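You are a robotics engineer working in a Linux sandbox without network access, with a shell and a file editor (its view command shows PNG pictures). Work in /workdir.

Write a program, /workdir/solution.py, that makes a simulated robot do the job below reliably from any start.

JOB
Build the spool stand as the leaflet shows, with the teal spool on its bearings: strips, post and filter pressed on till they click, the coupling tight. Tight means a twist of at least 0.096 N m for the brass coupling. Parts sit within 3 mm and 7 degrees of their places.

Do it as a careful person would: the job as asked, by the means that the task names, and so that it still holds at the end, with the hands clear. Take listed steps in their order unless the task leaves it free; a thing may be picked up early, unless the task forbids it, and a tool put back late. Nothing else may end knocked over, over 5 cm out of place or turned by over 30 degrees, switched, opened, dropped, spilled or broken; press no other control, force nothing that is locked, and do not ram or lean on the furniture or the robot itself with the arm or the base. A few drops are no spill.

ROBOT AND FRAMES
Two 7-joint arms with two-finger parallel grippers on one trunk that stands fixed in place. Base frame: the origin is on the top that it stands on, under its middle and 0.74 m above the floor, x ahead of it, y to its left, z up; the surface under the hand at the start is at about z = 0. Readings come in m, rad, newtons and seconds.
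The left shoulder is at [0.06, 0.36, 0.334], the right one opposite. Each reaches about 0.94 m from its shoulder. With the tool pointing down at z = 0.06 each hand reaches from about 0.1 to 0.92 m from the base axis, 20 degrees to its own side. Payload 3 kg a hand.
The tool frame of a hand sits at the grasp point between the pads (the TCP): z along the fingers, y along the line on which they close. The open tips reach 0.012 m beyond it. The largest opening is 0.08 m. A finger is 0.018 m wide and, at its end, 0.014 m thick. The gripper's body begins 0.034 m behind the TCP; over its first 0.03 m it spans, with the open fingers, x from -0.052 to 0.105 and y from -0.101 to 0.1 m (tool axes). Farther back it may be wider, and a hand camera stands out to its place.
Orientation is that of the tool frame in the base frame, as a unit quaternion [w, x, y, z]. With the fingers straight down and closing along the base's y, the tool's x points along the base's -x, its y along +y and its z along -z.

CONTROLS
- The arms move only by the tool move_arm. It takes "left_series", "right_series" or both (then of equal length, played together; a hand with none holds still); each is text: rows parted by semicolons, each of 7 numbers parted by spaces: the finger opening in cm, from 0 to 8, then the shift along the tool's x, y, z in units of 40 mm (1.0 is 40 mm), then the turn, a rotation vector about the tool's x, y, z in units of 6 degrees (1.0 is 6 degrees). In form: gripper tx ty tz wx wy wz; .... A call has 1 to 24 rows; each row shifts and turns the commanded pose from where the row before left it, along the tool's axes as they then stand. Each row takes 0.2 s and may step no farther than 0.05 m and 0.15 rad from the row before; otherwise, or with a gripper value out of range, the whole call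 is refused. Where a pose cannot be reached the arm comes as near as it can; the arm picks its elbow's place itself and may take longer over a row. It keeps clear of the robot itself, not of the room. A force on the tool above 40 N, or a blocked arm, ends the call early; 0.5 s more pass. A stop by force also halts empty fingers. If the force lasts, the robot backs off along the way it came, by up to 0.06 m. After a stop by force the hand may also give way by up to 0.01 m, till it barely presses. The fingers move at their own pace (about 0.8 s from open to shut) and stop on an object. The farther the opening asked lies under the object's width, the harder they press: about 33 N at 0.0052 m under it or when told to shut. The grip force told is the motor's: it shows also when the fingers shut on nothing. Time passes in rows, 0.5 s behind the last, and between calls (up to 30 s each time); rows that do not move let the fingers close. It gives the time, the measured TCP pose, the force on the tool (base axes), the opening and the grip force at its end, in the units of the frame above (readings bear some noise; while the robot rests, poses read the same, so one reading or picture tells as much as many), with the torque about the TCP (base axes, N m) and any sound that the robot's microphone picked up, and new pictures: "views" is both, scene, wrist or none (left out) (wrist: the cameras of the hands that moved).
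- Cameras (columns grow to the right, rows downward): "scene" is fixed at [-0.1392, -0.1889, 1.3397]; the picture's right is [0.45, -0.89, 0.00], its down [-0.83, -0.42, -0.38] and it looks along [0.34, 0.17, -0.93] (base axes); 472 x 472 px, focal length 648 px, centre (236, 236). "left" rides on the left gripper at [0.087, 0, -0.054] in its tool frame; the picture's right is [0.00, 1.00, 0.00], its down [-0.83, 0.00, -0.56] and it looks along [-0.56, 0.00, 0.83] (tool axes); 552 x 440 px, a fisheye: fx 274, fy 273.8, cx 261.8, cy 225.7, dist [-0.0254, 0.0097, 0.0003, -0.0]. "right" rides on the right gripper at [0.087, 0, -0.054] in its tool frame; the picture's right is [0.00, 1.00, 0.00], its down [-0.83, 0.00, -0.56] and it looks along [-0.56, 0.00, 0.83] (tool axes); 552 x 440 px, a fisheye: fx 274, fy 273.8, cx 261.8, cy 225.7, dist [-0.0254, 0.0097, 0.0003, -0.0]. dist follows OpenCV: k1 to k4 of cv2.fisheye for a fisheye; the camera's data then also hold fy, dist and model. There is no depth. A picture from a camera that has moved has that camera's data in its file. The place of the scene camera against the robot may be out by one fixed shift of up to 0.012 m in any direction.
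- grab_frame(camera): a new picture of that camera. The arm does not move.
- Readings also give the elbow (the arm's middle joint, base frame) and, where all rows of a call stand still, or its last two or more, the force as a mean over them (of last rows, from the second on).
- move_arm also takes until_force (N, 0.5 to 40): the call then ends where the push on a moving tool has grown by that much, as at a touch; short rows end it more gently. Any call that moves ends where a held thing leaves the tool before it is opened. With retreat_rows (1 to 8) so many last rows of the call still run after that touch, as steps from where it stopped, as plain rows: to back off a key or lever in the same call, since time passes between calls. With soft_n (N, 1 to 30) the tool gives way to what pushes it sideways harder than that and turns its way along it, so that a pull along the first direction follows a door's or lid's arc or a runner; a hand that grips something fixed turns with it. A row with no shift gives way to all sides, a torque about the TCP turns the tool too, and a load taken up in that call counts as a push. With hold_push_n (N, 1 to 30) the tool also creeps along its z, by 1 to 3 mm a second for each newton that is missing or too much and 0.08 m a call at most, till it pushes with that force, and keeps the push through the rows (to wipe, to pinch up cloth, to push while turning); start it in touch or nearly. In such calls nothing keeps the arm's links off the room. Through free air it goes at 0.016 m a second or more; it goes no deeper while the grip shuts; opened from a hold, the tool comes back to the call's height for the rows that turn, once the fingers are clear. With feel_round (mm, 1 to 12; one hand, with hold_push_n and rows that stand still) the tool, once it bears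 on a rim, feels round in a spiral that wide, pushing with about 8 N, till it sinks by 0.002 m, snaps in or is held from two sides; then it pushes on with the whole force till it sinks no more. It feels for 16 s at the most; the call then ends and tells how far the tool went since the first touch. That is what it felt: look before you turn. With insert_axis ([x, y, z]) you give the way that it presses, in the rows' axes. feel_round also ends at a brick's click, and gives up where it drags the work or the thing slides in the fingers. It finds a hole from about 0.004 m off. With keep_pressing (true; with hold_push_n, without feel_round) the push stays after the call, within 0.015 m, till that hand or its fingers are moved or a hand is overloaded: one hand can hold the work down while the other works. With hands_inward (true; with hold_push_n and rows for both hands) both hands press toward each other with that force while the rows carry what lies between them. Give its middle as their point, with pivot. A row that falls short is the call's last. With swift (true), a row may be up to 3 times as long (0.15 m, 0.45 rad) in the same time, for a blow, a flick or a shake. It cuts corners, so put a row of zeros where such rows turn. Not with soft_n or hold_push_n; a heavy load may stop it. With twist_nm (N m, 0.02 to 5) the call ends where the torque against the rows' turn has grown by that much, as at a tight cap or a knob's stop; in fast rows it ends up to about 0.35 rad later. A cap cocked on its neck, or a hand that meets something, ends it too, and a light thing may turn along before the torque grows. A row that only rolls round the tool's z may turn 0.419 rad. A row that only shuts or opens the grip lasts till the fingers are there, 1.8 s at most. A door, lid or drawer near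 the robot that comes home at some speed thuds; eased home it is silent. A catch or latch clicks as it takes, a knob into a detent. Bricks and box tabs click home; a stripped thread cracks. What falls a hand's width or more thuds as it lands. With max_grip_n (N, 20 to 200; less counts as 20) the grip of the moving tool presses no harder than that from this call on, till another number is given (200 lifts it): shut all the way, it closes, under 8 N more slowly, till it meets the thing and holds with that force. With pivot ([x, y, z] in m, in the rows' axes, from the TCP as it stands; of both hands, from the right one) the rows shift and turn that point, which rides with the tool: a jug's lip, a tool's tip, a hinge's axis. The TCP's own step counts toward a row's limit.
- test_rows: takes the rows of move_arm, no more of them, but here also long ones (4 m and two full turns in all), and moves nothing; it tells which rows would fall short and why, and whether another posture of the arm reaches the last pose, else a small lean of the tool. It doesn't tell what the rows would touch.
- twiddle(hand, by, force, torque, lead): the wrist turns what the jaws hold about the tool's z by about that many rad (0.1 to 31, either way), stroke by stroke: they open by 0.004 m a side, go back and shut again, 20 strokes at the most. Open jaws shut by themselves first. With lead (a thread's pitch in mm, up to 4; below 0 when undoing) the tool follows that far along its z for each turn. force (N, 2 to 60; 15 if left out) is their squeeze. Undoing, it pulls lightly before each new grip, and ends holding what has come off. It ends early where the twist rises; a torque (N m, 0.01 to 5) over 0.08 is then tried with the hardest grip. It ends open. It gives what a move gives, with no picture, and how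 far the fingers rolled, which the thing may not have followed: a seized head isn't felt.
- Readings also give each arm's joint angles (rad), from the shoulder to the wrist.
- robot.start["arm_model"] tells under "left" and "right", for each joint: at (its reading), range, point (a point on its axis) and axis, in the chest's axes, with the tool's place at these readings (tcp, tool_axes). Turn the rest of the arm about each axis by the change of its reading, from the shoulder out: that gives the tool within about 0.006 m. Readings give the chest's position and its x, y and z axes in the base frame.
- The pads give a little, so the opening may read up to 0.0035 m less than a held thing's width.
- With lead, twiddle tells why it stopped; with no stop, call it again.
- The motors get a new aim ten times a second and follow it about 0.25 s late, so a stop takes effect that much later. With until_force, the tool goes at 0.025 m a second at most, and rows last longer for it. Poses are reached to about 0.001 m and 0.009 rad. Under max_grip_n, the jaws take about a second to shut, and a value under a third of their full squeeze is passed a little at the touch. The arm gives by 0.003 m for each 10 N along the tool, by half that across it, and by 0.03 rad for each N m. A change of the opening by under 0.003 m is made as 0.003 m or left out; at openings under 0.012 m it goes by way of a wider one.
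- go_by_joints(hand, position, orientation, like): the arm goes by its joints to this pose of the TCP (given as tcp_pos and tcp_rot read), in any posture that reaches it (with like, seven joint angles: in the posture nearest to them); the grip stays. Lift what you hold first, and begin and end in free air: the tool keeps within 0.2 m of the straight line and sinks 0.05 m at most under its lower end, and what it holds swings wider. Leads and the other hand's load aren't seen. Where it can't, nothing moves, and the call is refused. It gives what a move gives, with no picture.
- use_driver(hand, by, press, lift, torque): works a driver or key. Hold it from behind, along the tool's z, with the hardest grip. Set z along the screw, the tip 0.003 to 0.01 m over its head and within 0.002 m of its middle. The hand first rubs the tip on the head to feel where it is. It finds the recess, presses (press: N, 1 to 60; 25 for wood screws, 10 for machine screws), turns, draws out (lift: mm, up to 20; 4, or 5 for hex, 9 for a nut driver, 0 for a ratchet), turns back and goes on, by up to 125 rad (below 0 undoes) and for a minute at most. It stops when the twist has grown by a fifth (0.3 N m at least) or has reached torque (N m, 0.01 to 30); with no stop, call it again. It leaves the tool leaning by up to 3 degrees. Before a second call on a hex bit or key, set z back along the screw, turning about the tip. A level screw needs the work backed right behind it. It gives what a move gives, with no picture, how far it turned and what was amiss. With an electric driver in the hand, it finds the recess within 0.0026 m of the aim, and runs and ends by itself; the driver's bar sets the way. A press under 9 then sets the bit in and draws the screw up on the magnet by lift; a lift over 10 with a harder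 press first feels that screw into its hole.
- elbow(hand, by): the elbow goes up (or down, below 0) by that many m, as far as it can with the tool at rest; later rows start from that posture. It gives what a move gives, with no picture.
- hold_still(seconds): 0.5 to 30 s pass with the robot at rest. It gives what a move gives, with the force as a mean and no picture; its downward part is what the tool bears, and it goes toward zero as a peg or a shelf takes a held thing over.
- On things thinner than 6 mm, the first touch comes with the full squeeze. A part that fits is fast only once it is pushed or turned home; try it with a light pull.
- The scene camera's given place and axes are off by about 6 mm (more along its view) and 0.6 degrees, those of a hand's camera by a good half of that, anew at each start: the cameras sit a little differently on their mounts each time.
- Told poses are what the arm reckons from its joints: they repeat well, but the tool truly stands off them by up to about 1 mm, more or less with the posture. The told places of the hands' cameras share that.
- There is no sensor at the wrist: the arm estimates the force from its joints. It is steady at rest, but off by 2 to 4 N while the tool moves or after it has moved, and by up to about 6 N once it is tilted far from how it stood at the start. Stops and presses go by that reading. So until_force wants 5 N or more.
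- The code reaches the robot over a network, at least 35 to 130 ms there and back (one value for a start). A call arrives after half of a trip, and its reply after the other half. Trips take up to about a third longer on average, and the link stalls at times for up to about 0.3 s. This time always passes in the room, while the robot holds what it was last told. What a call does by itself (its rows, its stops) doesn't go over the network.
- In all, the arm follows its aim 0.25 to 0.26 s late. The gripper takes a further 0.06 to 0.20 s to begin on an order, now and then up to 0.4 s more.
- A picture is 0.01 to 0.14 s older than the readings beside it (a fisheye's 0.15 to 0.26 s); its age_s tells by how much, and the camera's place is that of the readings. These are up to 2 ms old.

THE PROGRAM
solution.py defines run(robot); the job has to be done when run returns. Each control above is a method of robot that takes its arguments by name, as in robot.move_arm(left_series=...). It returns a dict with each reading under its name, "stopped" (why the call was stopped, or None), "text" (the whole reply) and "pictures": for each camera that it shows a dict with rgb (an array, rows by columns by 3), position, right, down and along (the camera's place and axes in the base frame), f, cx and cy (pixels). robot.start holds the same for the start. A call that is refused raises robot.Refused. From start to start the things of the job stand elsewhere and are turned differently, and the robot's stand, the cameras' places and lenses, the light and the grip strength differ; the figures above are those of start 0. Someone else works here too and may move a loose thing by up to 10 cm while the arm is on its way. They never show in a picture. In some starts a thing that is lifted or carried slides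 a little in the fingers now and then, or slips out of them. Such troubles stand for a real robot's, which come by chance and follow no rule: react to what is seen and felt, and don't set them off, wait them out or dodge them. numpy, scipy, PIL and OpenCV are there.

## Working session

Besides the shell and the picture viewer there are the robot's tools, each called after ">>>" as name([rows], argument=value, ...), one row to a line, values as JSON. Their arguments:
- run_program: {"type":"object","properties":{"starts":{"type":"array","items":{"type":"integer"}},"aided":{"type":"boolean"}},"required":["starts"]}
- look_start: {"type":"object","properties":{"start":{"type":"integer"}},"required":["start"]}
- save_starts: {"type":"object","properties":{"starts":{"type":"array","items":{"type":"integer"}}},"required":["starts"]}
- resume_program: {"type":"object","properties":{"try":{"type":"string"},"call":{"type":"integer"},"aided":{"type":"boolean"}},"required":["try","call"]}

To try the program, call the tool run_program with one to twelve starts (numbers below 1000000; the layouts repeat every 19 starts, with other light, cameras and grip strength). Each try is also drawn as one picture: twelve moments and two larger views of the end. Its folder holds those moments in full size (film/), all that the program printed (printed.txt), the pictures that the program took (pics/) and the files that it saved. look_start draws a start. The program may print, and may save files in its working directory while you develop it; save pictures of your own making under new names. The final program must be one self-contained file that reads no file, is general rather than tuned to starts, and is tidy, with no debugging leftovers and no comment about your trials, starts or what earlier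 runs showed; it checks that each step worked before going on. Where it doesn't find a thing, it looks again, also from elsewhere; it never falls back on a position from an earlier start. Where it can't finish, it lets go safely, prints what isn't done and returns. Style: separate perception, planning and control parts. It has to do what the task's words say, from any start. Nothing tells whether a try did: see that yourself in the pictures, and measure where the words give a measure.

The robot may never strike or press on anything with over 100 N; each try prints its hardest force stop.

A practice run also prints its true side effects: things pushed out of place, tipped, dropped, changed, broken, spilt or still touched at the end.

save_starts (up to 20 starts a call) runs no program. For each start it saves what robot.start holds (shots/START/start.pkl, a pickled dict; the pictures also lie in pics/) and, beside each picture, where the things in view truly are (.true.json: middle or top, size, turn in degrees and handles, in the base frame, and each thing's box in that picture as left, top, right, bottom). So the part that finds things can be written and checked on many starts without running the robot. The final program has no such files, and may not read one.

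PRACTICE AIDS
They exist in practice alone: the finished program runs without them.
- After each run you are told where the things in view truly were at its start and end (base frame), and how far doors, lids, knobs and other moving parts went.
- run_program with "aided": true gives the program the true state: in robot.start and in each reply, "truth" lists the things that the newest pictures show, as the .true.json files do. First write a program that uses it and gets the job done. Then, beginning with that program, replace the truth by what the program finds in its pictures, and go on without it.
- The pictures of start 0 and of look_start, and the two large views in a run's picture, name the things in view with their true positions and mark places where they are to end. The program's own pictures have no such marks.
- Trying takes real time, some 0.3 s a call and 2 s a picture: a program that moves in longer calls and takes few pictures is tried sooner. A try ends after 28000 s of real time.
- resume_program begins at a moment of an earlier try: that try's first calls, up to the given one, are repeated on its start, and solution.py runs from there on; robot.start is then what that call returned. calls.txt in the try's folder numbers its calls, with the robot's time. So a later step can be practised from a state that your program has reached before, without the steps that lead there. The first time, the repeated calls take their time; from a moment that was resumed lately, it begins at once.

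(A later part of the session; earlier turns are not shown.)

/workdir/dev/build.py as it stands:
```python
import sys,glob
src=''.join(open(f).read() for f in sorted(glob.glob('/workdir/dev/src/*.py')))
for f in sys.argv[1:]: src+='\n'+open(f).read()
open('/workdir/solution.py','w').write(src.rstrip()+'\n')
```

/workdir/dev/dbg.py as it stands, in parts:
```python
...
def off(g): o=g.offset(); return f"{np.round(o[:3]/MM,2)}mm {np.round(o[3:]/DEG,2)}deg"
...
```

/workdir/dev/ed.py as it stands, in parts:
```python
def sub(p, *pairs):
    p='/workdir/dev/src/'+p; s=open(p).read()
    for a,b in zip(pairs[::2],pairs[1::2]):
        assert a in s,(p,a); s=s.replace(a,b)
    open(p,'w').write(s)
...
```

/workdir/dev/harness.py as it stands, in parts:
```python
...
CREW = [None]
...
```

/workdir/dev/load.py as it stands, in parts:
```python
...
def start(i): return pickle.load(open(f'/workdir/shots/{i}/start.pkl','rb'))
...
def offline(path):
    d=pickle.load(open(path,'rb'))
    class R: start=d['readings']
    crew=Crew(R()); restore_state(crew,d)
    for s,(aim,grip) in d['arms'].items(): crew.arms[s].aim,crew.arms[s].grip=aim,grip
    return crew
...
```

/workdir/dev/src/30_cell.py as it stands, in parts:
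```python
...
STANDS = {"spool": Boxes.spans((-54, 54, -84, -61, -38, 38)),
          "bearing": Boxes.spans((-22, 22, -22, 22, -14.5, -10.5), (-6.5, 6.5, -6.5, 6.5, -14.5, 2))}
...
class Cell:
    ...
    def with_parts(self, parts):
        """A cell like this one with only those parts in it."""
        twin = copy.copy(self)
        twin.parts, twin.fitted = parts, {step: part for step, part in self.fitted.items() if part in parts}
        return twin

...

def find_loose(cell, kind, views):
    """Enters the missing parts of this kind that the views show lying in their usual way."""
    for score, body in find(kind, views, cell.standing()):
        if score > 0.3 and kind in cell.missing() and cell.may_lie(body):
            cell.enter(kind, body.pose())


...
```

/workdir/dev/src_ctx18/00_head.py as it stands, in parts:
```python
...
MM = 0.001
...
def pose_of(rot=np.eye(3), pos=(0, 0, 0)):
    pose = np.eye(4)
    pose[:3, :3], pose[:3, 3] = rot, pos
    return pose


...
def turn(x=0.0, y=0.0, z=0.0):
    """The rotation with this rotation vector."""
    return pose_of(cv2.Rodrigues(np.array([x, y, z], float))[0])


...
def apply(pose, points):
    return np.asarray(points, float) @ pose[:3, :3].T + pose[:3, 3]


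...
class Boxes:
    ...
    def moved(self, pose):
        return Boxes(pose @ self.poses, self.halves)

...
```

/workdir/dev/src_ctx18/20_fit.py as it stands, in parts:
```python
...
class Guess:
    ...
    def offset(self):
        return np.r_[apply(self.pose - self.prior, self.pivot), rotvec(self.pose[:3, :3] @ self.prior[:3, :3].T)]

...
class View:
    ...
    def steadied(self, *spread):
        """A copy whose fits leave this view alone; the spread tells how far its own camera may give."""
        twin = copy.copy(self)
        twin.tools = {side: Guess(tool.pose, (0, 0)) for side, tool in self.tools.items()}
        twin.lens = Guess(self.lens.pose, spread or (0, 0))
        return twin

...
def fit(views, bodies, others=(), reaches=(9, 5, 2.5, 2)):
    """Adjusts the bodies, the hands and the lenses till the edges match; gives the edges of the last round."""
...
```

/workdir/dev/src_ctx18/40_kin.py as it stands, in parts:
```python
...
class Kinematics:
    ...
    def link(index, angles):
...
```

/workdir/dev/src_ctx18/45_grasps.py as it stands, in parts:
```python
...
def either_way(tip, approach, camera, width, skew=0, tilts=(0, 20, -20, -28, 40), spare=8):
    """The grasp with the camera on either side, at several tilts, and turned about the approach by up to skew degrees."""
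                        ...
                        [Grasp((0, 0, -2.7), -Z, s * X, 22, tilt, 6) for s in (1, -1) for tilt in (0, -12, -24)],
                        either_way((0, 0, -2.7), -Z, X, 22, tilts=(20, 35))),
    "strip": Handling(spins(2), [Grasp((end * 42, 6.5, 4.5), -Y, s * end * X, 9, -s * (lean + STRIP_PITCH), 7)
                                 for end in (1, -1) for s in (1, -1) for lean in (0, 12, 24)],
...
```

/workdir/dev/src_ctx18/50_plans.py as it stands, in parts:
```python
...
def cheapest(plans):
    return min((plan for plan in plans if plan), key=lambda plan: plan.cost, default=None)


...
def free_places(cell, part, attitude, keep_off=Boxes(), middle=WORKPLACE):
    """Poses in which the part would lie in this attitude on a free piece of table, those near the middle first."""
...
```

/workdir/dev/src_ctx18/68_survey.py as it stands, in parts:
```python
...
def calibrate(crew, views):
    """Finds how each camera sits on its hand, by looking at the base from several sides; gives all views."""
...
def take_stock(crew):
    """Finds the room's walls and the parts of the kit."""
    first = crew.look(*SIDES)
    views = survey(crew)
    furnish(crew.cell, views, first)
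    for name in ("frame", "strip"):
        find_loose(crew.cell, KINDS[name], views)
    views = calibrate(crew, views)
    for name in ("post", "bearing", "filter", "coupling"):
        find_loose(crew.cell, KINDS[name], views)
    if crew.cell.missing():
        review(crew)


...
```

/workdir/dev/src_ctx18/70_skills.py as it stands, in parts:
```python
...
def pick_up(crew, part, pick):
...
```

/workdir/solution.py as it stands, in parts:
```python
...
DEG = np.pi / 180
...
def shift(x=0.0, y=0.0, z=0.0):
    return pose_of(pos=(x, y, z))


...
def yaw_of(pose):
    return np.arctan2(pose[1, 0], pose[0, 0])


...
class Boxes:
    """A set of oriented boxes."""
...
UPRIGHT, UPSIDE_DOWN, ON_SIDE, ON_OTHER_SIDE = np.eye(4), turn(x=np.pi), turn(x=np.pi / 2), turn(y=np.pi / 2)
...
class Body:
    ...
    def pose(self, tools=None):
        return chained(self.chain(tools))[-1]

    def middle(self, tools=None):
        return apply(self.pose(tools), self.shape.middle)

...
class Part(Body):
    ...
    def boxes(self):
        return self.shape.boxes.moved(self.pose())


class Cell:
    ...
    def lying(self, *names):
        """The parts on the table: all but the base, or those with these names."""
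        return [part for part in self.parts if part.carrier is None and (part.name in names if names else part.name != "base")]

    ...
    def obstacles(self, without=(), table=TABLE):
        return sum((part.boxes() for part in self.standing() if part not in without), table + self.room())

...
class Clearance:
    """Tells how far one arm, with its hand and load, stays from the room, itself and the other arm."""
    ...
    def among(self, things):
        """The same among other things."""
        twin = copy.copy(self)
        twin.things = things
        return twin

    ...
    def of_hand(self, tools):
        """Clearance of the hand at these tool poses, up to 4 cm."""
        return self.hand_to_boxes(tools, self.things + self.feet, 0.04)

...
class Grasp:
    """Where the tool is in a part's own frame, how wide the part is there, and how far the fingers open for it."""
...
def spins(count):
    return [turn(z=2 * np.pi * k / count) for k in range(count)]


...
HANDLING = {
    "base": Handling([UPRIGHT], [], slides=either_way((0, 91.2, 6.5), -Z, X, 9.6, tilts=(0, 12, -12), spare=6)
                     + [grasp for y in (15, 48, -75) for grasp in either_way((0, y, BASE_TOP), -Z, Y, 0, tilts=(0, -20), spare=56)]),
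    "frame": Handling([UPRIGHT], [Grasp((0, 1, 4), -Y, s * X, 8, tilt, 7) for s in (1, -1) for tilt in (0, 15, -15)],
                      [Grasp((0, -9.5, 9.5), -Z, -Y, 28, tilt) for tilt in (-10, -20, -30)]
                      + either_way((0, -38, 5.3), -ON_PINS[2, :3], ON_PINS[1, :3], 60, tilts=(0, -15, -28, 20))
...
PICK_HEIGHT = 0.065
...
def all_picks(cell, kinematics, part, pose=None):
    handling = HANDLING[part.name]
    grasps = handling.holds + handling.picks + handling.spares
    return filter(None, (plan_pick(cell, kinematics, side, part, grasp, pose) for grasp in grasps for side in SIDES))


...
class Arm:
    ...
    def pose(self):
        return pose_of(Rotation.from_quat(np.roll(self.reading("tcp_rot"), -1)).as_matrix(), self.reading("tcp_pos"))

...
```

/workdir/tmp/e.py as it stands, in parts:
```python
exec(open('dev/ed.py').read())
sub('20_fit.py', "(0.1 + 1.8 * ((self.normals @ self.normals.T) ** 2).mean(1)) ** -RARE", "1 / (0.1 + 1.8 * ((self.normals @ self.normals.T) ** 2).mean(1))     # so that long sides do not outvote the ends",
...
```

View /workdir/runs/084_start114/film.png

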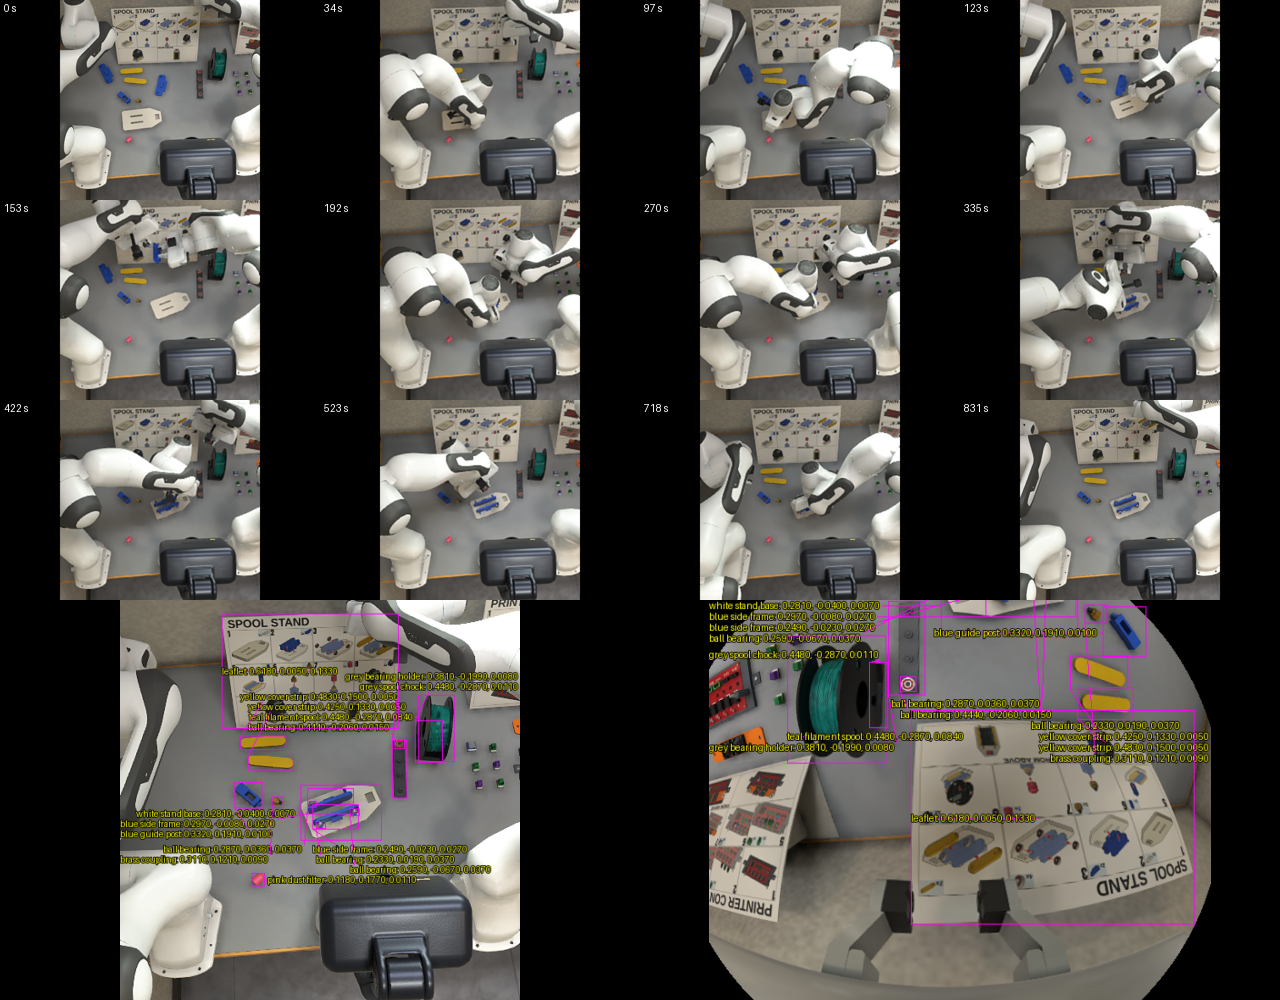

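```bash
cd /workdir; export OMP_NUM_THREADS=1 OPENBLAS_NUM_THREADS=1; cat > /tmp/tb.py <<'E'
exec(open('dev/load.py').read())
for ck in sys.argv[1:]:
    crew=offline(ck); cell=crew.cell; k=crew.kinematics
    fx=cell.fixtures
    print(ck,'leaflet',fx.poses[0][:3,3],round(yaw_of(fx.poses[0])/DEG,1),'far',round(cell.far_edge,3),'spool',cell.lying('spool')[0].middle())
    for part in sorted(cell.lying('bearing'),key=lambda p:p.middle()[0]):
        ps=list(all_picks(cell,k,part)); H=HANDLING['bearing']
        best=[]
        for g in H.picks+H.spares:
            c=Clearance(k['right'],g.opening,cell.obstacles([part]))
            tools=np.array([part.pose()@s@g.pose for s in H.symmetries]); tools=tools[tools[:,2,2]<-0.5]
            cl=np.minimum(c.of_hand(tools),c.of_hand(shift(z=PICK_HEIGHT)@tools))
            best.append(f"{g.tilt}:{cl.max()*1000:.1f}x{(cl>0).sum()}")
        print('  ',part.middle(),[(p.side[0],p.grasp.tilt,round(p.cost,1)) for p in ps][:8],len(ps)); print('        ',*best)
E
for r in 077_start19 078_start38 079_start0 063_start0; do ls runs/$r/ck_*.pkl | head -1; done > /tmp/cks; python3 /tmp/tb.py $(head -3 /tmp/cks) 2>&1 | cut -c1-230; python3 dev/build.py dev/harness.py; cat >> solution.py <<'E'
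def do_step(crew, step): raise SystemError('stop')
E
```

```text
runs/077_start19/ck_0047.pkl leaflet [0.677 0.    0.088] -92.5 far 0.741 spool [ 0.448 -0.292  0.084]
   [ 0.318 -0.193  0.015] [('l', 0, np.float64(0.1)), ('l', -12, np.float64(0.1)), ('r', -12, np.float64(1.3)), ('l', -24, np.float64(0.2)), ('r', -24, np.float64(0.8)), ('l', 0, np.float64(0.1)), ('l', -12, np.float64(0.1)), ('r'
         0:1.3x6 -12:1.3x6 -24:1.3x5 0:1.3x6 -12:1.3x6 -24:1.3x5 20:1.3x4 35:1.3x4 20:1.3x4 35:1.3x4
   [ 0.359 -0.197  0.015] [('l', 0, np.float64(1.6)), ('r', 0, np.float64(1.8)), ('l', -12, np.float64(0.1)), ('r', -12, np.float64(2.2)), ('l', -24, np.float64(0.1)), ('r', -24, np.float64(1.0)), ('l', 0, np.float64(1.6)), ('r', 
         0:1.3x1 -12:1.3x4 -24:1.3x5 0:1.3x1 -12:1.3x4 -24:1.3x5 20:-0.2x0 35:1.3x3 20:-0.2x0 35:1.3x3
   [ 0.401 -0.202  0.015] [('l', -12, np.float64(1.1)), ('r', -12, np.float64(2.0)), ('l', -24, np.float64(0.2)), ('r', -24, np.float64(0.8)), ('l', -12, np.float64(1.1)), ('r', -12, np.float64(2.0)), ('l', -24, np.float64(0.2)), 
         0:-5.9x0 -12:1.3x3 -24:1.3x3 0:-5.9x0 -12:1.3x3 -24:1.3x3 20:-6.4x0 35:1.3x2 20:-6.4x0 35:1.3x2
   [ 0.443 -0.205  0.015] [] 0
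         0:-9.1x0 -12:-2.5x0 -24:-0.0x0 0:-9.1x0 -12:-2.5x0 -24:-0.0x0 20:-22.0x0 35:-1.2x0 20:-22.0x0 35:-1.2x0
runs/078_start38/ck_0091.pkl leaflet [ 0.677 -0.002  0.088] -92.2 far 0.738 spool [ 0.447 -0.297  0.084]
   [ 0.318 -0.193  0.015] [('l', 0, np.float64(0.1)), ('l', -12, np.float64(0.1)), ('r', -12, np.float64(1.3)), ('l', -24, np.float64(0.2)), ('r', -24, np.float64(0.8)), ('l', 0, np.float64(0.1)), ('l', -12, np.float64(0.1)), ('r'
         0:1.3x6 -12:1.3x6 -24:1.3x5 0:1.3x6 -12:1.3x6 -24:1.3x5 20:1.3x5 35:1.3x5 20:1.3x5 35:1.3x5
   [ 0.36  -0.197  0.014] [('l', 0, np.float64(1.1)), ('r', 0, np.float64(1.3)), ('l', -12, np.float64(0.1)), ('r', -12, np.float64(1.9)), ('l', -24, np.float64(0.1)), ('r', -24, np.float64(0.9)), ('l', 0, np.float64(1.1)), ('r', 
         0:1.3x3 -12:1.3x4 -24:1.3x5 0:1.3x3 -12:1.3x4 -24:1.3x5 20:1.3x2 35:1.3x3 20:1.3x2 35:1.3x3
   [ 0.402 -0.202  0.014] [('l', -12, np.float64(0.7)), ('r', -12, np.float64(1.5)), ('l', -24, np.float64(0.1)), ('r', -24, np.float64(0.4)), ('l', -12, np.float64(0.7)), ('r', -12, np.float64(1.5)), ('l', -24, np.float64(0.1)), 
         0:-1.2x0 -12:1.3x3 -24:1.3x3 0:-1.2x0 -12:1.3x3 -24:1.3x3 20:-4.9x0 35:1.3x2 20:-4.9x0 35:1.3x2
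   [ 0.443 -0.206  0.015] [] 0
         0:-7.5x0 -12:-6.8x0 -24:-1.9x0 0:-7.5x0 -12:-6.8x0 -24:-1.9x0 20:-14.3x0 35:-0.2x0 20:-14.3x0 35:-0.2x0
runs/063_start0/ck_0048.pkl leaflet [ 0.692 -0.     0.076] -92.2 far 0.735 spool [ 0.447 -0.292  0.084]
   [ 0.318 -0.194  0.015] [('l', 0, np.float64(0.1)), ('l', -12, np.float64(0.1)), ('r', -12, np.float64(2.3)), ('l', -24, np.float64(0.2)), ('r', -24, np.float64(2.0)), ('l', 0, np.float64(0.1)), ('l', -12, np.float64(0.1)), ('r'
         0:1.3x4 -12:1.3x4 -24:1.3x3 0:1.3x4 -12:1.3x4 -24:1.3x3 20:1.3x3 35:1.3x4 20:1.3x3 35:1.3x4
   [ 0.36  -0.199  0.014] [('l', -12, np.float64(0.2)), ('l', -24, np.float64(0.1)), ('r', -24, np.float64(1.8)), ('l', -12, np.float64(0.2)), ('l', -24, np.float64(0.1)), ('r', -24, np.float64(1.8)), ('l', 20, np.float64(0.7)), (
         0:-0.4x0 -12:1.3x3 -24:1.3x3 0:-0.4x0 -12:1.3x3 -24:1.3x3 20:1.3x1 35:1.3x2 20:1.3x1 35:1.3x2
   [ 0.402 -0.203  0.014] [('l', -24, np.float64(0.6)), ('r', -24, np.float64(2.6)), ('l', -24, np.float64(0.6)), ('r', -24, np.float64(2.6)), ('l', 35, np.float64(1.5)), ('r', 35, np.float64(1.2)), ('l', 35, np.float64(1.5)), ('r
         0:-6.8x0 -12:-0.5x0 -24:1.3x1 0:-6.8x0 -12:-0.5x0 -24:1.3x1 20:-13.1x0 35:1.3x1 20:-13.1x0 35:1.3x1
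   [ 0.445 -0.207  0.015] [('l', 35, np.float64(1.8)), ('r', 35, np.float64(1.6)), ('l', 35, np.float64(1.8)), ('r', 35, np.float64(1.6))] 4
         0:-4.4x0 -12:-3.3x0 -24:-6.1x0 0:-4.4x0 -12:-3.3x0 -24:-6.1x0 20:-19.2x0 35:1.3x1 20:-19.2x0 35:1.3x1ls: cannot access 'runs/079_start0/ck_*.pkl': No such file or directory
```

>>> run_program(starts=[114], aided=true)

```text
start 114: the program ran to its end; ended at 129 s after 62 calls; force stops 0; side effects: none; picture: runs/085_start114/film.png
truly, at the start (base frame, m): white stand base middle [0.216, 0.11, 0.007], turned -178.0 degrees; blue side frame middle [0.482, 0.282, 0.012], turned 23.0 degrees; blue side frame middle [0.389, -0.002, 0.012], turned -16.0 degrees; ball bearing middle [0.319, -0.193, 0.015], turned -96.0 degrees; ball bearing middle [0.36, -0.197, 0.015], turned -96.0 degrees; ball bearing middle [0.402, -0.201, 0.015], turned -96.0 degrees; ball bearing middle [0.444, -0.206, 0.015], turned -96.0 degrees; teal filament spool middle [0.448, -0.287, 0.084], turned -10.0 degrees; yellow cover strip middle [0.425, 0.133, 0.005], turned -100.0 degrees; yellow cover strip middle [0.483, 0.15, 0.005], turned -90.0 degrees; blue guide post middle [0.332, 0.191, 0.01], turned -45.0 degrees; brass coupling middle [0.311, 0.121, 0.009], turned -113.0 degrees; pink dust filter middle [0.118, 0.177, 0.011], turned -51.0 degrees; grey spool chock middle [0.448, -0.287, 0.011], turned -100.0 degrees; leaflet middle [0.618, 0.005, 0.133], turned -92.0 degrees; blue radio module middle [0.425, -0.395, 0.007], turned -90.0 degrees
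truly, at the end (base frame, m): white stand base middle [0.28, -0.04, 0.007], turned -163.0 degrees; blue side frame middle [0.482, 0.282, 0.012], turned 23.0 degrees; blue side frame middle [0.389, -0.002, 0.012], turned -16.0 degrees; ball bearing middle [0.319, -0.193, 0.015], turned -96.0 degrees; ball bearing middle [0.36, -0.197, 0.015], turned -96.0 degrees; ball bearing middle [0.402, -0.201, 0.015], turned -96.0 degrees; ball bearing middle [0.444, -0.206, 0.015], turned -96.0 degrees; teal filament spool middle [0.448, -0.287, 0.084], turned -10.0 degrees; yellow cover strip middle [0.425, 0.133, 0.005], turned -100.0 degrees; yellow cover strip middle [0.483, 0.15, 0.005], turned -90.0 degrees; blue guide post middle [0.332, 0.191, 0.01], turned -45.0 degrees; brass coupling middle [0.311, 0.121, 0.009], turned -113.0 degrees; pink dust filter middle [0.118, 0.177, 0.011], turned -51.0 degrees; grey bearing holder middle [0.381, -0.199, 0.008], turned -96.0 degrees; grey spool chock middle [0.448, -0.287, 0.011], turned -100.0 degrees; purple motor driver middle [0.315, -0.395, 0.011], turned -90.0 degrees
crashed: SystemError('stop')
done 0 calls 62
```

```bash
cd /workdir; export OMP_NUM_THREADS=1 OPENBLAS_NUM_THREADS=1; cp dev/final_v1.py solution.py; for r in 077_start19 078_start38; do grep "pick_up bearing\|lay bearing\|TROUBLE\|enter spool\|LOSE" runs/$r/log.txt | cut -c1-110 | head -12; done; cat > /tmp/tb2.py <<'E'
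exec(open('dev/load.py').read())
for ck in sys.argv[1:]:
    crew=offline(ck); cell=crew.cell; k=crew.kinematics
    fx=cell.fixtures
    print(ck,'leaflet',fx.poses[0][:3,3],round(yaw_of(fx.poses[0])/DEG,1),'far',round(cell.far_edge,3),'spool',cell.lying('spool')[0].middle(), cell.lying('spool')[0].pose()[:3,2])
    bs=sorted(cell.lying('bearing'),key=lambda p:p.middle()[0]); part=bs[-1]
    for b in bs[:-1]: cell.parts.remove(b)
    print(part.middle(), [(p.side[0],p.grasp.tilt,round(float(p.cost),1)) for p in all_picks(cell,k,part)])
    groups=dict(leaf=Boxes(fx.poses[:1],fx.halves[:1]),leaf2=Boxes(fx.poses[1:2],fx.halves[1:2]),other=Boxes(fx.poses[2:],fx.halves[2:]),spool=cell.lying('spool')[0].boxes(),stands=sum(cell.stands.values(),Boxes()))
    for tilt in (-12,-24,-30,-36,-42,28,35,42,50):
        g=Grasp((0,0,-2.7),-Z,X,22,tilt,6); c=Clearance(k['right'],g.opening,Boxes())
        tools=np.array([part.pose()@(UPRIGHT if part.pose()[2,2]>0 else UPSIDE_DOWN)@s@g.pose for s in spins(72)])
        cl={n:np.minimum(c.among(b).of_hand(tools),c.among(b).of_hand(shift(z=PICK_HEIGHT)@tools)) for n,b in groups.items()}
        tot=np.min([v for n,v in cl.items() if n!='stands'],0); i=tot.argmax()
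        print('  tilt',tilt,f'best {tot[i]*1000:.1f} free {(tot>0).sum()*5} deg, cam dir',tools[i][:2,0].round(2),{n:round(float(v[i])*1000,1) for n,v in cl.items()})
E
python3 /tmp/tb2.py $(ls runs/085_start114/ck_*.pkl | head -1) $(head -2 /tmp/cks)
```

```text
[15] enter spool mid [ 0.448 -0.292  0.084] up [-0.  1. -0.] 
[214] >> pick_up bearing left tilt-12 c0.1
[293] >> pick_up bearing right tilt-24 c0.8
[373] >> pick_up bearing left tilt-12 c0.1
[457] >> pick_up bearing left tilt-24 c0.6
[15] TROUBLE the table's edges, the base or the spool are not in sight @ furnish:934<take_stock:2314
[37] TROUBLE the table's edges, the base or the spool are not in sight @ furnish:934<take_stock:2314
[59] enter spool mid [ 0.447 -0.297  0.084] up [0. 1. 0.] 
[254] >> pick_up bearing right tilt-24 c0.4
[373] >> pick_up bearing right tilt-24 c0.8
[456] >> pick_up bearing left tilt-12 c0.1
[538] >> pick_up bearing right tilt35 c1.2
[555] >> lay bearing 
[565] >> pick_up bearing left tilt-24 c0.1
runs/085_start114/ck_0043.pkl leaflet [0.681 0.    0.088] -92.1 far 0.744 spool [ 0.451 -0.289  0.084] [-0.175 -0.985  0.001]
[ 0.444 -0.206  0.014] [('l', -24, 1.2), ('r', -24, 3.7), ('l', -24, 1.2), ('r', -24, 3.7), ('l', 35, 1.2), ('r', 35, 1.0), ('l', 35, 1.2), ('r', 35, 1.0)]
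  tilt -12 best 0.1 free 5 deg, cam dir [-0.31  0.93] {'leaf': 0.1, 'leaf2': 16.3, 'other': 40.0, 'spool': 4.6, 'stands': 5.0}
  tilt -24 best 7.3 free 20 deg, cam dir [-0.36  0.84] {'leaf': 7.8, 'leaf2': 35.1, 'other': 40.0, 'spool': 7.3, 'stands': 4.8}
  tilt -30 best 10.1 free 20 deg, cam dir [-0.34  0.8 ] {'leaf': 10.1, 'leaf2': 40.0, 'other': 40.0, 'spool': 11.8, 'stands': 4.7}
  tilt -36 best 12.2 free 25 deg, cam dir [-0.32  0.74] {'leaf': 12.2, 'leaf2': 40.0, 'other': 40.0, 'spool': 16.6, 'stands': 4.5}
  tilt -42 best 14.7 free 30 deg, cam dir [-0.35  0.65] {'leaf': 18.7, 'leaf2': 40.0, 'other': 40.0, 'spool': 14.7, 'stands': 4.5}
  tilt 28 best -8.9 free 0 deg, cam dir [ 0.55 -0.69] {'leaf': 22.6, 'leaf2': 40.0, 'other': 40.0, 'spool': -8.9, 'stands': 4.8}
  tilt 35 best 1.4 free 10 deg, cam dir [ 0.45 -0.68] {'leaf': 21.0, 'leaf2': 40.0, 'other': 40.0, 'spool': 1.4, 'stands': 4.9}
  tilt 42 best 10.2 free 30 deg, cam dir [ 0.29 -0.68] {'leaf': 13.3, 'leaf2': 40.0, 'other': 40.0, 'spool': 10.2, 'stands': 4.4}
  tilt 50 best 18.5 free 30 deg, cam dir [ 0.31 -0.57] {'leaf': 18.5, 'leaf2': 40.0, 'other': 40.0, 'spool': 21.2, 'stands': 4.0}
runs/077_start19/ck_0047.pkl leaflet [0.677 0.    0.088] -92.5 far 0.741 spool [ 0.448 -0.292  0.084] [-0.182 -0.983 -0.   ]
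[ 0.443 -0.205  0.015] [('l', -24, 0.6), ('r', -24, 3.3), ('l', -24, 0.6), ('r', -24, 3.3), ('l', 35, 1.1), ('r', 35, 0.9), ('l', 35, 1.1), ('r', 35, 0.9)]
  tilt -12 best -2.5 free 0 deg, cam dir [-0.42  0.88] {'leaf': -0.5, 'leaf2': 26.5, 'other': 40.0, 'spool': -2.5, 'stands': 1.3}
  tilt -24 best 5.3 free 10 deg, cam dir [-0.4   0.82] {'leaf': 5.3, 'leaf2': 37.0, 'other': 40.0, 'spool': 6.2, 'stands': 1.3}
  tilt -30 best 7.9 free 20 deg, cam dir [-0.38  0.78] {'leaf': 7.9, 'leaf2': 40.0, 'other': 40.0, 'spool': 10.6, 'stands': 1.3}
  tilt -36 best 10.2 free 25 deg, cam dir [-0.35  0.73] {'leaf': 10.2, 'leaf2': 40.0, 'other': 40.0, 'spool': 15.3, 'stands': 1.3}
  tilt -42 best 13.1 free 25 deg, cam dir [-0.38  0.64] {'leaf': 17.2, 'leaf2': 40.0, 'other': 40.0, 'spool': 13.1, 'stands': 1.3}
  tilt 28 best -4.5 free 0 deg, cam dir [ 0.52 -0.72] {'leaf': 16.0, 'leaf2': 40.0, 'other': 40.0, 'spool': -4.5, 'stands': 1.3}
  tilt 35 best 5.0 free 25 deg, cam dir [ 0.42 -0.7 ] {'leaf': 14.4, 'leaf2': 40.0, 'other': 40.0, 'spool': 5.0, 'stands': 1.3}
  tilt 42 best 13.1 free 25 deg, cam dir [ 0.38 -0.64] {'leaf': 17.2, 'leaf2': 40.0, 'other': 40.0, 'spool': 13.1, 'stands': 1.3}
  tilt 50 best 18.3 free 30 deg, cam dir [ 0.33 -0.55] {'leaf': 18.3, 'leaf2': 40.0, 'other': 40.0, 'spool': 19.6, 'stands': 1.3}
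runs/078_start38/ck_0091.pkl leaflet [ 0.677 -0.002  0.088] -92.2 far 0.738 spool [ 0.447 -0.297  0.084] [-0.18  -0.984  0.   ]
[ 0.443 -0.206  0.015] [('l', 35, 1.4), ('r', 35, 1.2), ('l', 35, 1.4), ('r', 35, 1.2)]
  tilt -12 best -1.7 free 0 deg, cam dir [-0.39  0.9 ] {'leaf': -1.7, 'leaf2': 24.6, 'other': 40.0, 'spool': 3.2, 'stands': 1.3}
  tilt -24 best 4.8 free 15 deg, cam dir [-0.43  0.8 ] {'leaf': 7.4, 'leaf2': 40.0, 'other': 40.0, 'spool': 4.8, 'stands': 1.3}
  tilt -30 best 9.1 free 20 deg, cam dir [-0.41  0.76] {'leaf': 10.2, 'leaf2': 40.0, 'other': 40.0, 'spool': 9.1, 'stands': 1.3}
  tilt -36 best 12.6 free 25 deg, cam dir [-0.39  0.71] {'leaf': 12.6, 'leaf2': 40.0, 'other': 40.0, 'spool': 13.8, 'stands': 1.3}
  tilt -42 best 14.8 free 25 deg, cam dir [-0.35  0.65] {'leaf': 14.8, 'leaf2': 40.0, 'other': 40.0, 'spool': 18.6, 'stands': 1.3}
  tilt 28 best -2.0 free 0 deg, cam dir [ 0.49 -0.74] {'leaf': 13.7, 'leaf2': 40.0, 'other': 40.0, 'spool': -2.0, 'stands': 1.3}
  tilt 35 best 8.2 free 25 deg, cam dir [ 0.39 -0.72] {'leaf': 12.3, 'leaf2': 40.0, 'other': 40.0, 'spool': 8.2, 'stands': 1.3}
  tilt 42 best 14.8 free 25 deg, cam dir [ 0.35 -0.65] {'leaf': 14.8, 'leaf2': 40.0, 'other': 40.0, 'spool': 17.9, 'stands': 1.3}
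  tilt 50 best 17.8 free 30 deg, cam dir [ 0.35 -0.54] {'leaf': 22.3, 'leaf2': 40.0, 'other': 40.0, 'spool': 17.8, 'stands': 1.3}
```

```bash
cd /workdir; export OMP_NUM_THREADS=1 OPENBLAS_NUM_THREADS=1; cat > /tmp/tj.py <<'E'
# robustness of picks: jitter the estimates, leave only fixed things, count ways to pick each part
exec(open('dev/load.py').read())
import os,re as _re
rng=np.random.default_rng(1); cks={}
for d in sorted(glob.glob('runs/0[78]*_start*')):
    c=sorted(glob.glob(d+'/ck_0*.pkl'))
    if c and int(c[0][-8:-4])<100 and int(d[5:8])>=77: cks[int(d.split('start')[1])%19]=c[0]
kinds=sys.argv[2].split(',')
for lay in sorted(cks):
    if lay%2!=int(sys.argv[1]): continue
    crew=offline(cks[lay]); cell=crew.cell; k=crew.kinematics; out=[]
    fx0=cell.fixtures; spool=cell.lying('spool')[0]; sp0=spool.pose()
    for part in cell.lying(*kinds):
        p0=part.pose(); counts=[]
        for t in range(12):
            cell.fixtures=fx0.moved(shift(*rng.normal(size=2)*0.003))
            spool.place.pose=shift(*rng.normal(size=2)*0.003)@sp0
            if part is not spool: part.place.pose=shift(*rng.normal(size=2)*0.001)@p0@turn(z=rng.uniform(0,6.3)*(part.name in('bearing','filter')))
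            m=cell.with_parts([spool,part] if part is not spool else [spool])
            counts.append(len(list(itertools.islice(all_picks(m,k,part),6))))
        part.place.pose=p0
        if min(counts)<6: out.append(f"{part.name}{part.middle()[:2].round(2)} {sorted(counts)}")
    print(lay,out,flush=True)
E
(python3 /tmp/tj.py 0 bearing,frame,strip,post,coupling,filter,spool > /tmp/j0 2>&1 & python3 /tmp/tj.py 1 bearing,frame,strip,post,coupling,filter,spool > /tmp/j1 2>&1; wait); cat /tmp/j0 /tmp/j1 | sort -n
```

```text
0 ['strip[0.48 0.15] [0, 0, 0, 0, 0, 0, 0, 0, 0, 0, 0, 0]', 'bearing[ 0.44 -0.21] [0, 0, 0, 4, 4, 4, 4, 6, 6, 6, 6, 6]']
1 ['strip[0.5  0.15] [0, 0, 0, 0, 0, 0, 0, 0, 0, 0, 0, 0]']
2 ['spool[ 0.29 -0.28] [5, 6, 6, 6, 6, 6, 6, 6, 6, 6, 6, 6]']
3 ['strip[0.48 0.15] [0, 0, 0, 0, 0, 0, 0, 0, 0, 0, 0, 0]']
5 ['strip[0.49 0.08] [0, 0, 0, 0, 0, 0, 0, 0, 0, 0, 0, 0]']
6 ['frame[0.2  0.35] [2, 2, 2, 4, 6, 6, 6, 6, 6, 6, 6, 6]', 'strip[0.5  0.06] [0, 0, 0, 0, 0, 0, 0, 0, 0, 0, 0, 0]', 'bearing[ 0.48 -0.2 ] [4, 4, 6, 6, 6, 6, 6, 6, 6, 6, 6, 6]']
7 ['strip[0.48 0.15] [0, 0, 0, 0, 0, 0, 0, 0, 0, 0, 0, 1]']
8 ['spool[ 0.24 -0.18] [4, 4, 4, 4, 4, 4, 4, 4, 4, 4, 4, 4]', 'strip[0.44 0.24] [0, 0, 0, 0, 0, 0, 0, 0, 1, 1, 1, 1]']
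9 ['strip[0.44 0.24] [0, 0, 0, 0, 0, 0, 0, 0, 0, 0, 0, 0]', 'coupling[0.17 0.37] [0, 0, 0, 0, 0, 0, 0, 0, 0, 0, 0, 0]']
10 ['strip[0.47 0.18] [0, 1, 1, 1, 1, 1, 1, 5, 5, 5, 5, 5]']
11 ['strip[0.48 0.19] [0, 0, 0, 0, 0, 0, 0, 0, 0, 0, 0, 0]']
12 []
13 ['spool[ 0.3 -0.3] [5, 5, 5, 5, 5, 5, 5, 6, 6, 6, 6, 6]', 'frame[0.21 0.34] [4, 4, 4, 4, 4, 4, 4, 4, 4, 4, 4, 4]', 'strip[0.43 0.13] [0, 0, 0, 0, 0, 0, 0, 0, 0, 0, 0, 0]', 'coupling[0.55 0.23] [0, 3, 3, 3, 3, 3, 4, 4, 5, 5, 5, 6]']
14 ['spool[ 0.32 -0.28] [5, 5, 5, 6, 6, 6, 6, 6, 6, 6, 6, 6]']
15 ['strip[0.47 0.1 ] [0, 2, 2, 2, 2, 2, 2, 2, 2, 4, 6, 6]']
16 ['strip[0.48 0.15] [0, 0, 0, 1, 1, 1, 1, 1, 1, 1, 1, 1]']
17 ['strip[0.48 0.52] [0, 0, 0, 0, 0, 0, 0, 0, 0, 0, 0, 0]', 'coupling[0.18 0.3 ] [0, 0, 0, 0, 0, 0, 0, 0, 0, 0, 0, 0]']
18 ['strip[0.48 0.12] [0, 0, 0, 0, 0, 0, 0, 0, 0, 0, 0, 0]']
```

```bash
cd /workdir; export OMP_NUM_THREADS=1 OPENBLAS_NUM_THREADS=1; python3 - <<'E'
exec(open('dev/ed.py').read())
sub('45_grasps.py',
"""                        either_way((0, 0, -2.7), -Z, X, 22, tilts=(20, 35))),
""","""                        [Grasp(offset * way - 2.7 * Z, -Z, way, 22, tilt) for tilt, offset in ((20, 0), (35, 3), (48, 5), (-36, -3))
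                         for way in (X, apply(turn(z=15 * DEG), X))]),
""")
sub('68_survey.py',
"""    views = calibrate(crew, views)
""","""    views = calibrate(crew, views)
    refit_spool(crew.cell, views)
""")
sub('30_cell.py',
"""def find_loose(cell, kind, views):
""",'''def refit_spool(cell, views):
    """Corrects the places of the spool and its chock, once the cameras are calibrated."""
    spool = cell.lying("spool")[0]
    fit([view.steadied(0.7, 0.1) for view in views], [spool], cell.parts, (10, 7, 4, 2.5, 2))
    cell.stands[spool] = STANDS["spool"].moved(spool.pose())


def find_loose(cell, kind, views):
''')
E
sed -n 1,75p dev/src/20_fit.py | grep -n "class \|def \|spread" | head -30; grep -n "def steadied" -A8 dev/src/20_fit.py
(python3 /tmp/tj.py 0 bearing > /tmp/j0 2>&1 & python3 /tmp/tj.py 1 bearing > /tmp/j1 2>&1; wait); cat /tmp/j0 /tmp/j1 | sort -n | tr '\n' ' '
cat > dev/x_spare.py <<'E'
_refit=refit_spool
def refit_spool(cell, views):
    s=cell.lying('spool')[0]; a=s.middle(); ya=s.pose()[:3,2]; _refit(cell,views)
    t=[x for x in CREW[0].link.robot.start['truth'] if 'teal' in x['name']][0]['centre']
    print('spool err before',((a-t)/MM).round(1),'after',((s.middle()-t)/MM).round(1), 'axis', (np.arctan2(ya[1],ya[0])/DEG).round(1), (np.arctan2(*s.pose()[1::-1,2])/DEG).round(1))
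def do_next_step(crew):
    cell=crew.cell
    for part,tilt in zip(sorted(cell.lying('bearing'),key=lambda p:-p.middle()[0]),(48,-36,35,48)):
        pick=cheapest(p for p in all_picks(cell,crew.kinematics,part) if p.grasp.tilt==tilt and p.grasp in HANDLING['bearing'].spares)
        if not pick: print('no pick',tilt); continue
        pick_up(crew,part,pick); off=part.place.offset()/np.repeat([MM,DEG],3); w=crew.arms[pick.side].opening
        lay(crew,part,itertools.islice(free_places(cell,part,pose_of(part.origin[1][:3,:3])),100))
        print(tilt,pick.side,f'w{w/MM:.1f}',off.round(1),'laid',(part.place.offset()/np.repeat([MM,DEG],3)).round(1))
    raise SystemError('stop')
E
python3 dev/build.py dev/harness.py dev/x_spare.py
```

```text
13:class Guess:
14:    """A pose that a fit may shift, and turn about its pivot; the spread (mm and degrees, in its carrier's axes) tells how readily."""
16:    def __init__(self, pose, spread, pivot=(0, 0, 0)):
18:        self.spread = np.maximum(np.repeat(spread, 6 // len(spread)) * np.repeat([MM, DEG], 3), 1e-7)
20:    def offset(self):
23:    def change(self, step):
28:def chained(chain):
33:class Body:
36:    def __init__(self, shape, pose, spread=(0, 0), carrier=None):
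37:        self.shape, self.carrier, self.place = shape, carrier, Guess(pose, spread)
39:    def chain(self, tools):
44:    def belongs_to(self, other):
48:    def pose(self, tools=None):
51:    def middle(self, tools=None):
54:    def doubt(self, *spread):
56:        self.place = Guess(self.place.pose, spread)
60:class View:
63:    def __init__(self, picture, side, lens, tools, openings):
87:    def steadied(self, *spread):
88-        """A copy whose fits leave this view alone; the spread tells how far its own camera may give."""
89-        twin = copy.copy(self)
90-        twin.tools = {side: Guess(tool.pose, (0, 0)) for side, tool in self.tools.items()}
91-        twin.lens = Guess(self.lens.pose, spread or (0, 0))
92-        return twin
93-
94-    def key(self, colour):
95-        if colour not in self.keyed:
0 [] 1 [] 2 [] 3 [] 5 [] 6 [] 7 [] 8 [] 9 [] 10 [] 11 [] 12 [] 13 [] 14 [] 15 [] 16 [] 17 [] 18 [] 
```

>>> run_program(starts=[114,38,25], aided=true)

```text
start 114: the program ran to its end; ended at 451 s after 303 calls; force stops 0; side effects: none; picture: runs/086_start114/film.png
truly, at the start (base frame, m): white stand base middle [0.216, 0.11, 0.007], turned -178.0 degrees; blue side frame middle [0.482, 0.282, 0.012], turned 23.0 degrees; blue side frame middle [0.389, -0.002, 0.012], turned -16.0 degrees; ball bearing middle [0.319, -0.193, 0.015], turned -96.0 degrees; ball bearing middle [0.36, -0.197, 0.015], turned -96.0 degrees; ball bearing middle [0.402, -0.201, 0.015], turned -96.0 degrees; ball bearing middle [0.444, -0.206, 0.015], turned -96.0 degrees; teal filament spool middle [0.448, -0.287, 0.084], turned -10.0 degrees; yellow cover strip middle [0.425, 0.133, 0.005], turned -100.0 degrees; yellow cover strip middle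 [0.483, 0.15, 0.005], turned -90.0 degrees; blue guide post middle [0.332, 0.191, 0.01], turned -45.0 degrees; brass coupling middle [0.311, 0.121, 0.009], turned -113.0 degrees; pink dust filter middle [0.118, 0.177, 0.011], turned -51.0 degrees; grey spool chock middle [0.448, -0.287, 0.011], turned -100.0 degrees; leaflet middle [0.618, 0.005, 0.133], turned -92.0 degrees; blue radio module middle [0.425, -0.395, 0.007], turned -90.0 degrees
truly, at the end (base frame, m): white stand base middle [0.216, 0.11, 0.007], turned -178.0 degrees; blue side frame middle [0.482, 0.282, 0.012], turned 23.0 degrees; blue side frame middle [0.389, -0.002, 0.012], turned -16.0 degrees; ball bearing middle [0.35, -0.059, 0.004], turned -96.0 degrees; ball bearing middle [0.23, -0.029, 0.004], turned 125.0 degrees; ball bearing middle [0.32, 0.09, 0.004], turned -96.0 degrees; ball bearing middle [0.29, -0.03, 0.004], turned -4.0 degrees; teal filament spool middle [0.448, -0.287, 0.084], turned -10.0 degrees; yellow cover strip middle [0.425, 0.133, 0.005], turned -100.0 degrees; yellow cover strip middle [0.483, 0.15, 0.005], turned -90.0 degrees; blue guide post middle [0.332, 0.191, 0.01], turned -45.0 degrees; brass coupling middle [0.294, 0.028, 0.009], turned -156.0 degrees; pink dust filter middle [0.118, 0.177, 0.011], turned -51.0 degrees; grey bearing holder middle [0.381, -0.199, 0.008], turned -96.0 degrees; grey spool chock middle [0.448, -0.287, 0.011], turned -100.0 degrees; leaflet middle [0.618, 0.005, 0.133], turned -92.0 degrees
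spool err before [ 2.5 -2.2 -0. ] after [-0.8 -1.5 -0.2] axis -100.1 -100.5
48 right w20.7 [0. 0. 0. 0. 0. 0.] laid [0. 0. 0. 0. 0. 0.]
Trouble: the bearing is not where it should be.
48 left w20.7 [0. 0. 0. 0. 0. 0.] laid [0. 0. 0. 0. 0. 0.]
Trouble: the bearing is not where it should be.
48 right w20.7 [0. 0. 0. 0. 0. 0.] laid [0. 0. 0. 0. 0. 0.]
no pick -36
35 right w20.7 [0. 0. 0. 0. 0. 0.] laid [0. 0. 0. 0. 0. 0.]
48 left w20.7 [0. 0. 0. 0. 0. 0.] laid [0. 0. 0. 0. 0. 0.]
crashed: SystemError('stop')
done 0 calls 303

start 38: the program ran to its end; ended at 646 s after 464 calls; force stops 0; side effects: none; picture: runs/086_start38/film.png
truly, at the start (base frame, m): white stand base middle [0.216, 0.11, 0.007], turned -178.0 degrees; blue side frame middle [0.482, 0.282, 0.012], turned 23.0 degrees; blue side frame middle [0.389, -0.002, 0.012], turned -16.0 degrees; ball bearing middle [0.319, -0.193, 0.015], turned -96.0 degrees; ball bearing middle [0.36, -0.197, 0.015], turned -96.0 degrees; ball bearing middle [0.402, -0.201, 0.015], turned -96.0 degrees; ball bearing middle [0.444, -0.206, 0.015], turned -96.0 degrees; teal filament spool middle [0.448, -0.287, 0.084], turned -10.0 degrees; yellow cover strip middle [0.425, 0.133, 0.005], turned -100.0 degrees; yellow cover strip middle [0.483, 0.15, 0.005], turned -90.0 degrees; blue guide post middle [0.332, 0.191, 0.01], turned -45.0 degrees; brass coupling middle [0.311, 0.121, 0.009], turned -113.0 degrees; pink dust filter middle [0.118, 0.177, 0.011], turned -51.0 degrees; leaflet middle [0.618, 0.005, 0.133], turned -92.0 degrees; grey bearing holder middle [0.381, -0.199, 0.008], turned -96.0 degrees; grey spool chock middle [0.448, -0.287, 0.011], turned -100.0 degrees
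truly, at the end (base frame, m): white stand base middle [0.216, 0.11, 0.007], turned -178.0 degrees; blue side frame middle [0.482, 0.282, 0.012], turned 23.0 degrees; blue side frame middle [0.389, -0.002, 0.012], turned -16.0 degrees; ball bearing middle [0.35, -0.06, 0.004], turned 39.0 degrees; ball bearing middle [0.229, -0.03, 0.004], turned 173.0 degrees; ball bearing middle [0.29, -0.029, 0.004], turned 83.0 degrees; ball bearing middle [0.35, 0.09, 0.004], turned 40.0 degrees; teal filament spool middle [0.448, -0.287, 0.084], turned -10.0 degrees; yellow cover strip middle [0.425, 0.133, 0.005], turned -100.0 degrees; yellow cover strip middle [0.483, 0.15, 0.005], turned -90.0 degrees; pink dust filter middle [0.118, 0.177, 0.011], turned -51.0 degrees; grey bearing holder middle [0.381, -0.199, 0.008], turned -96.0 degrees; grey spool chock middle [0.448, -0.287, 0.011], turned -100.0 degrees; leaflet middle [0.618, 0.005, 0.133], turned -92.0 degrees; purple motor driver middle [0.315, -0.395, 0.011], turned -90.0 degrees; green motor driver middle [0.365, -0.395, 0.011], turned -90.0 degrees
spool err before [-1.1 -7.5 -0. ] after [-0.1 -1.1 -0.3] axis -100.4 -100.6
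48 right w20.8 [0. 0. 0. 0. 0. 0.] laid [0. 0. 0. 0. 0. 0.]
Trouble: there is no way to put the bearing down.
48 right w20.8 [0. 0. 0. 0. 0. 0.] laid [0. 0. 0. 0. 0. 0.]
Trouble: the bearing is not where it should be.
48 right w20.8 [0. 0. 0. 0. 0. 0.] laid [0. 0. 0. 0. 0. 0.]
no pick -36
Trouble: the bearing is not where it should be.
48 right w20.8 [0. 0. 0. 0. 0. 0.] laid [0. 0. 0. 0. 0. 0.]
no pick -36
35 right w20.8 [0. 0. 0. 0. 0. 0.] laid [0. 0. 0. 0. 0. 0.]
Trouble: the bearing is not where it should be.
48 left w20.5 [0. 0. 0. 0. 0. 0.] laid [0. 0. 0. 0. 0. 0.]
no pick -36
35 left w20.8 [0. 0. 0. 0. 0. 0.] laid [0. 0. 0. 0. 0. 0.]
48 left w20.8 [0. 0. 0. 0. 0. 0.] laid [0. 0. 0. 0. 0. 0.]
crashed: SystemError('stop')
done 0 calls 464

start 25: the program ran to its end; ended at 488 s after 350 calls; force stops 0; side effects: none; picture: runs/086_start25/film.png
truly, at the start (base frame, m): white stand base middle [0.356, -0.013, 0.007], turned -99.0 degrees; blue side frame middle [0.194, 0.147, 0.012], turned -14.0 degrees; blue side frame middle [0.203, 0.346, 0.012], turned 62.0 degrees; ball bearing middle [0.371, -0.137, 0.015], turned -121.0 degrees; ball bearing middle [0.408, -0.158, 0.015], turned -121.0 degrees; ball bearing middle [0.444, -0.179, 0.015], turned -121.0 degrees; ball bearing middle [0.48, -0.201, 0.015], turned -121.0 degrees; teal filament spool middle [0.393, -0.302, 0.084], turned -27.0 degrees; yellow cover strip middle [0.42, 0.136, 0.005], turned -83.0 degrees; yellow cover strip middle [0.499, 0.065, 0.005], turned -99.0 degrees; blue guide post middle [0.339, 0.219, 0.01], turned -45.0 degrees; brass coupling middle [0.474, 0.244, 0.009], turned 49.0 degrees; pink dust filter middle [0.411, 0.248, 0.011], turned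 -70.0 degrees; leaflet middle [0.634, -0.02, 0.133], turned -90.0 degrees; grey bearing holder middle [0.426, -0.169, 0.008], turned -121.0 degrees; grey spool chock middle [0.393, -0.302, 0.011], turned -117.0 degrees
truly, at the end (base frame, m): white stand base middle [0.356, -0.013, 0.007], turned -99.0 degrees; blue side frame middle [0.194, 0.147, 0.012], turned -14.0 degrees; blue side frame middle [0.203, 0.346, 0.012], turned 62.0 degrees; ball bearing middle [0.32, 0.15, 0.004], turned -166.0 degrees; ball bearing middle [0.2, 0.0, 0.004], turned 59.0 degrees; ball bearing middle [0.231, 0.06, 0.004], turned 105.0 degrees; ball bearing middle [0.32, 0.09, 0.004], turned -120.0 degrees; teal filament spool middle [0.393, -0.302, 0.084], turned -27.0 degrees; yellow cover strip middle [0.42, 0.136, 0.005], turned -83.0 degrees; yellow cover strip middle [0.499, 0.065, 0.005], turned -99.0 degrees; blue guide post middle [0.339, 0.219, 0.01], turned -45.0 degrees; brass coupling middle [0.474, 0.244, 0.009], turned 49.0 degrees; pink dust filter middle [0.411, 0.248, 0.011], turned -70.0 degrees; blue radio module middle [0.425, -0.395, 0.007], turned -90.0 degrees; green motor driver middle [0.415, -0.45, 0.011], turned -90.0 degrees; grey bearing holder middle [0.426, -0.169, 0.008], turned -121.0 degrees
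spool err before [ 0.3 -3.2 -0.5] after [ 0.5 -0.6 -0.7] axis -117.5 -117.0
48 right w20.7 [0. 0. 0. 0. 0. 0.] laid [0. 0. 0. 0. 0. 0.]
Trouble: the bearing is not where it should be.
48 right w20.7 [0. 0. 0. 0. 0. 0.] laid [0. 0. 0. 0. 0. 0.]
Trouble: the bearing is not where it should be.
48 right w20.7 [0. 0. 0. 0. 0. 0.] laid [0. 0. 0. 0. 0. 0.]
Trouble: the bearing is not where it should be.
48 left w20.7 [0. 0. 0. 0. 0. 0.] laid [0. 0. 0. 0. 0. 0.]
no pick -36
35 left w20.7 [0. 0. 0. 0. 0. 0.] laid [0. 0. 0. 0. 0. 0.]
48 left w20.7 [0. 0. 0. 0. 0. 0.] laid [0. 0. 0. 0. 0. 0.]
crashed: SystemError('stop')
done 0 calls 350
```

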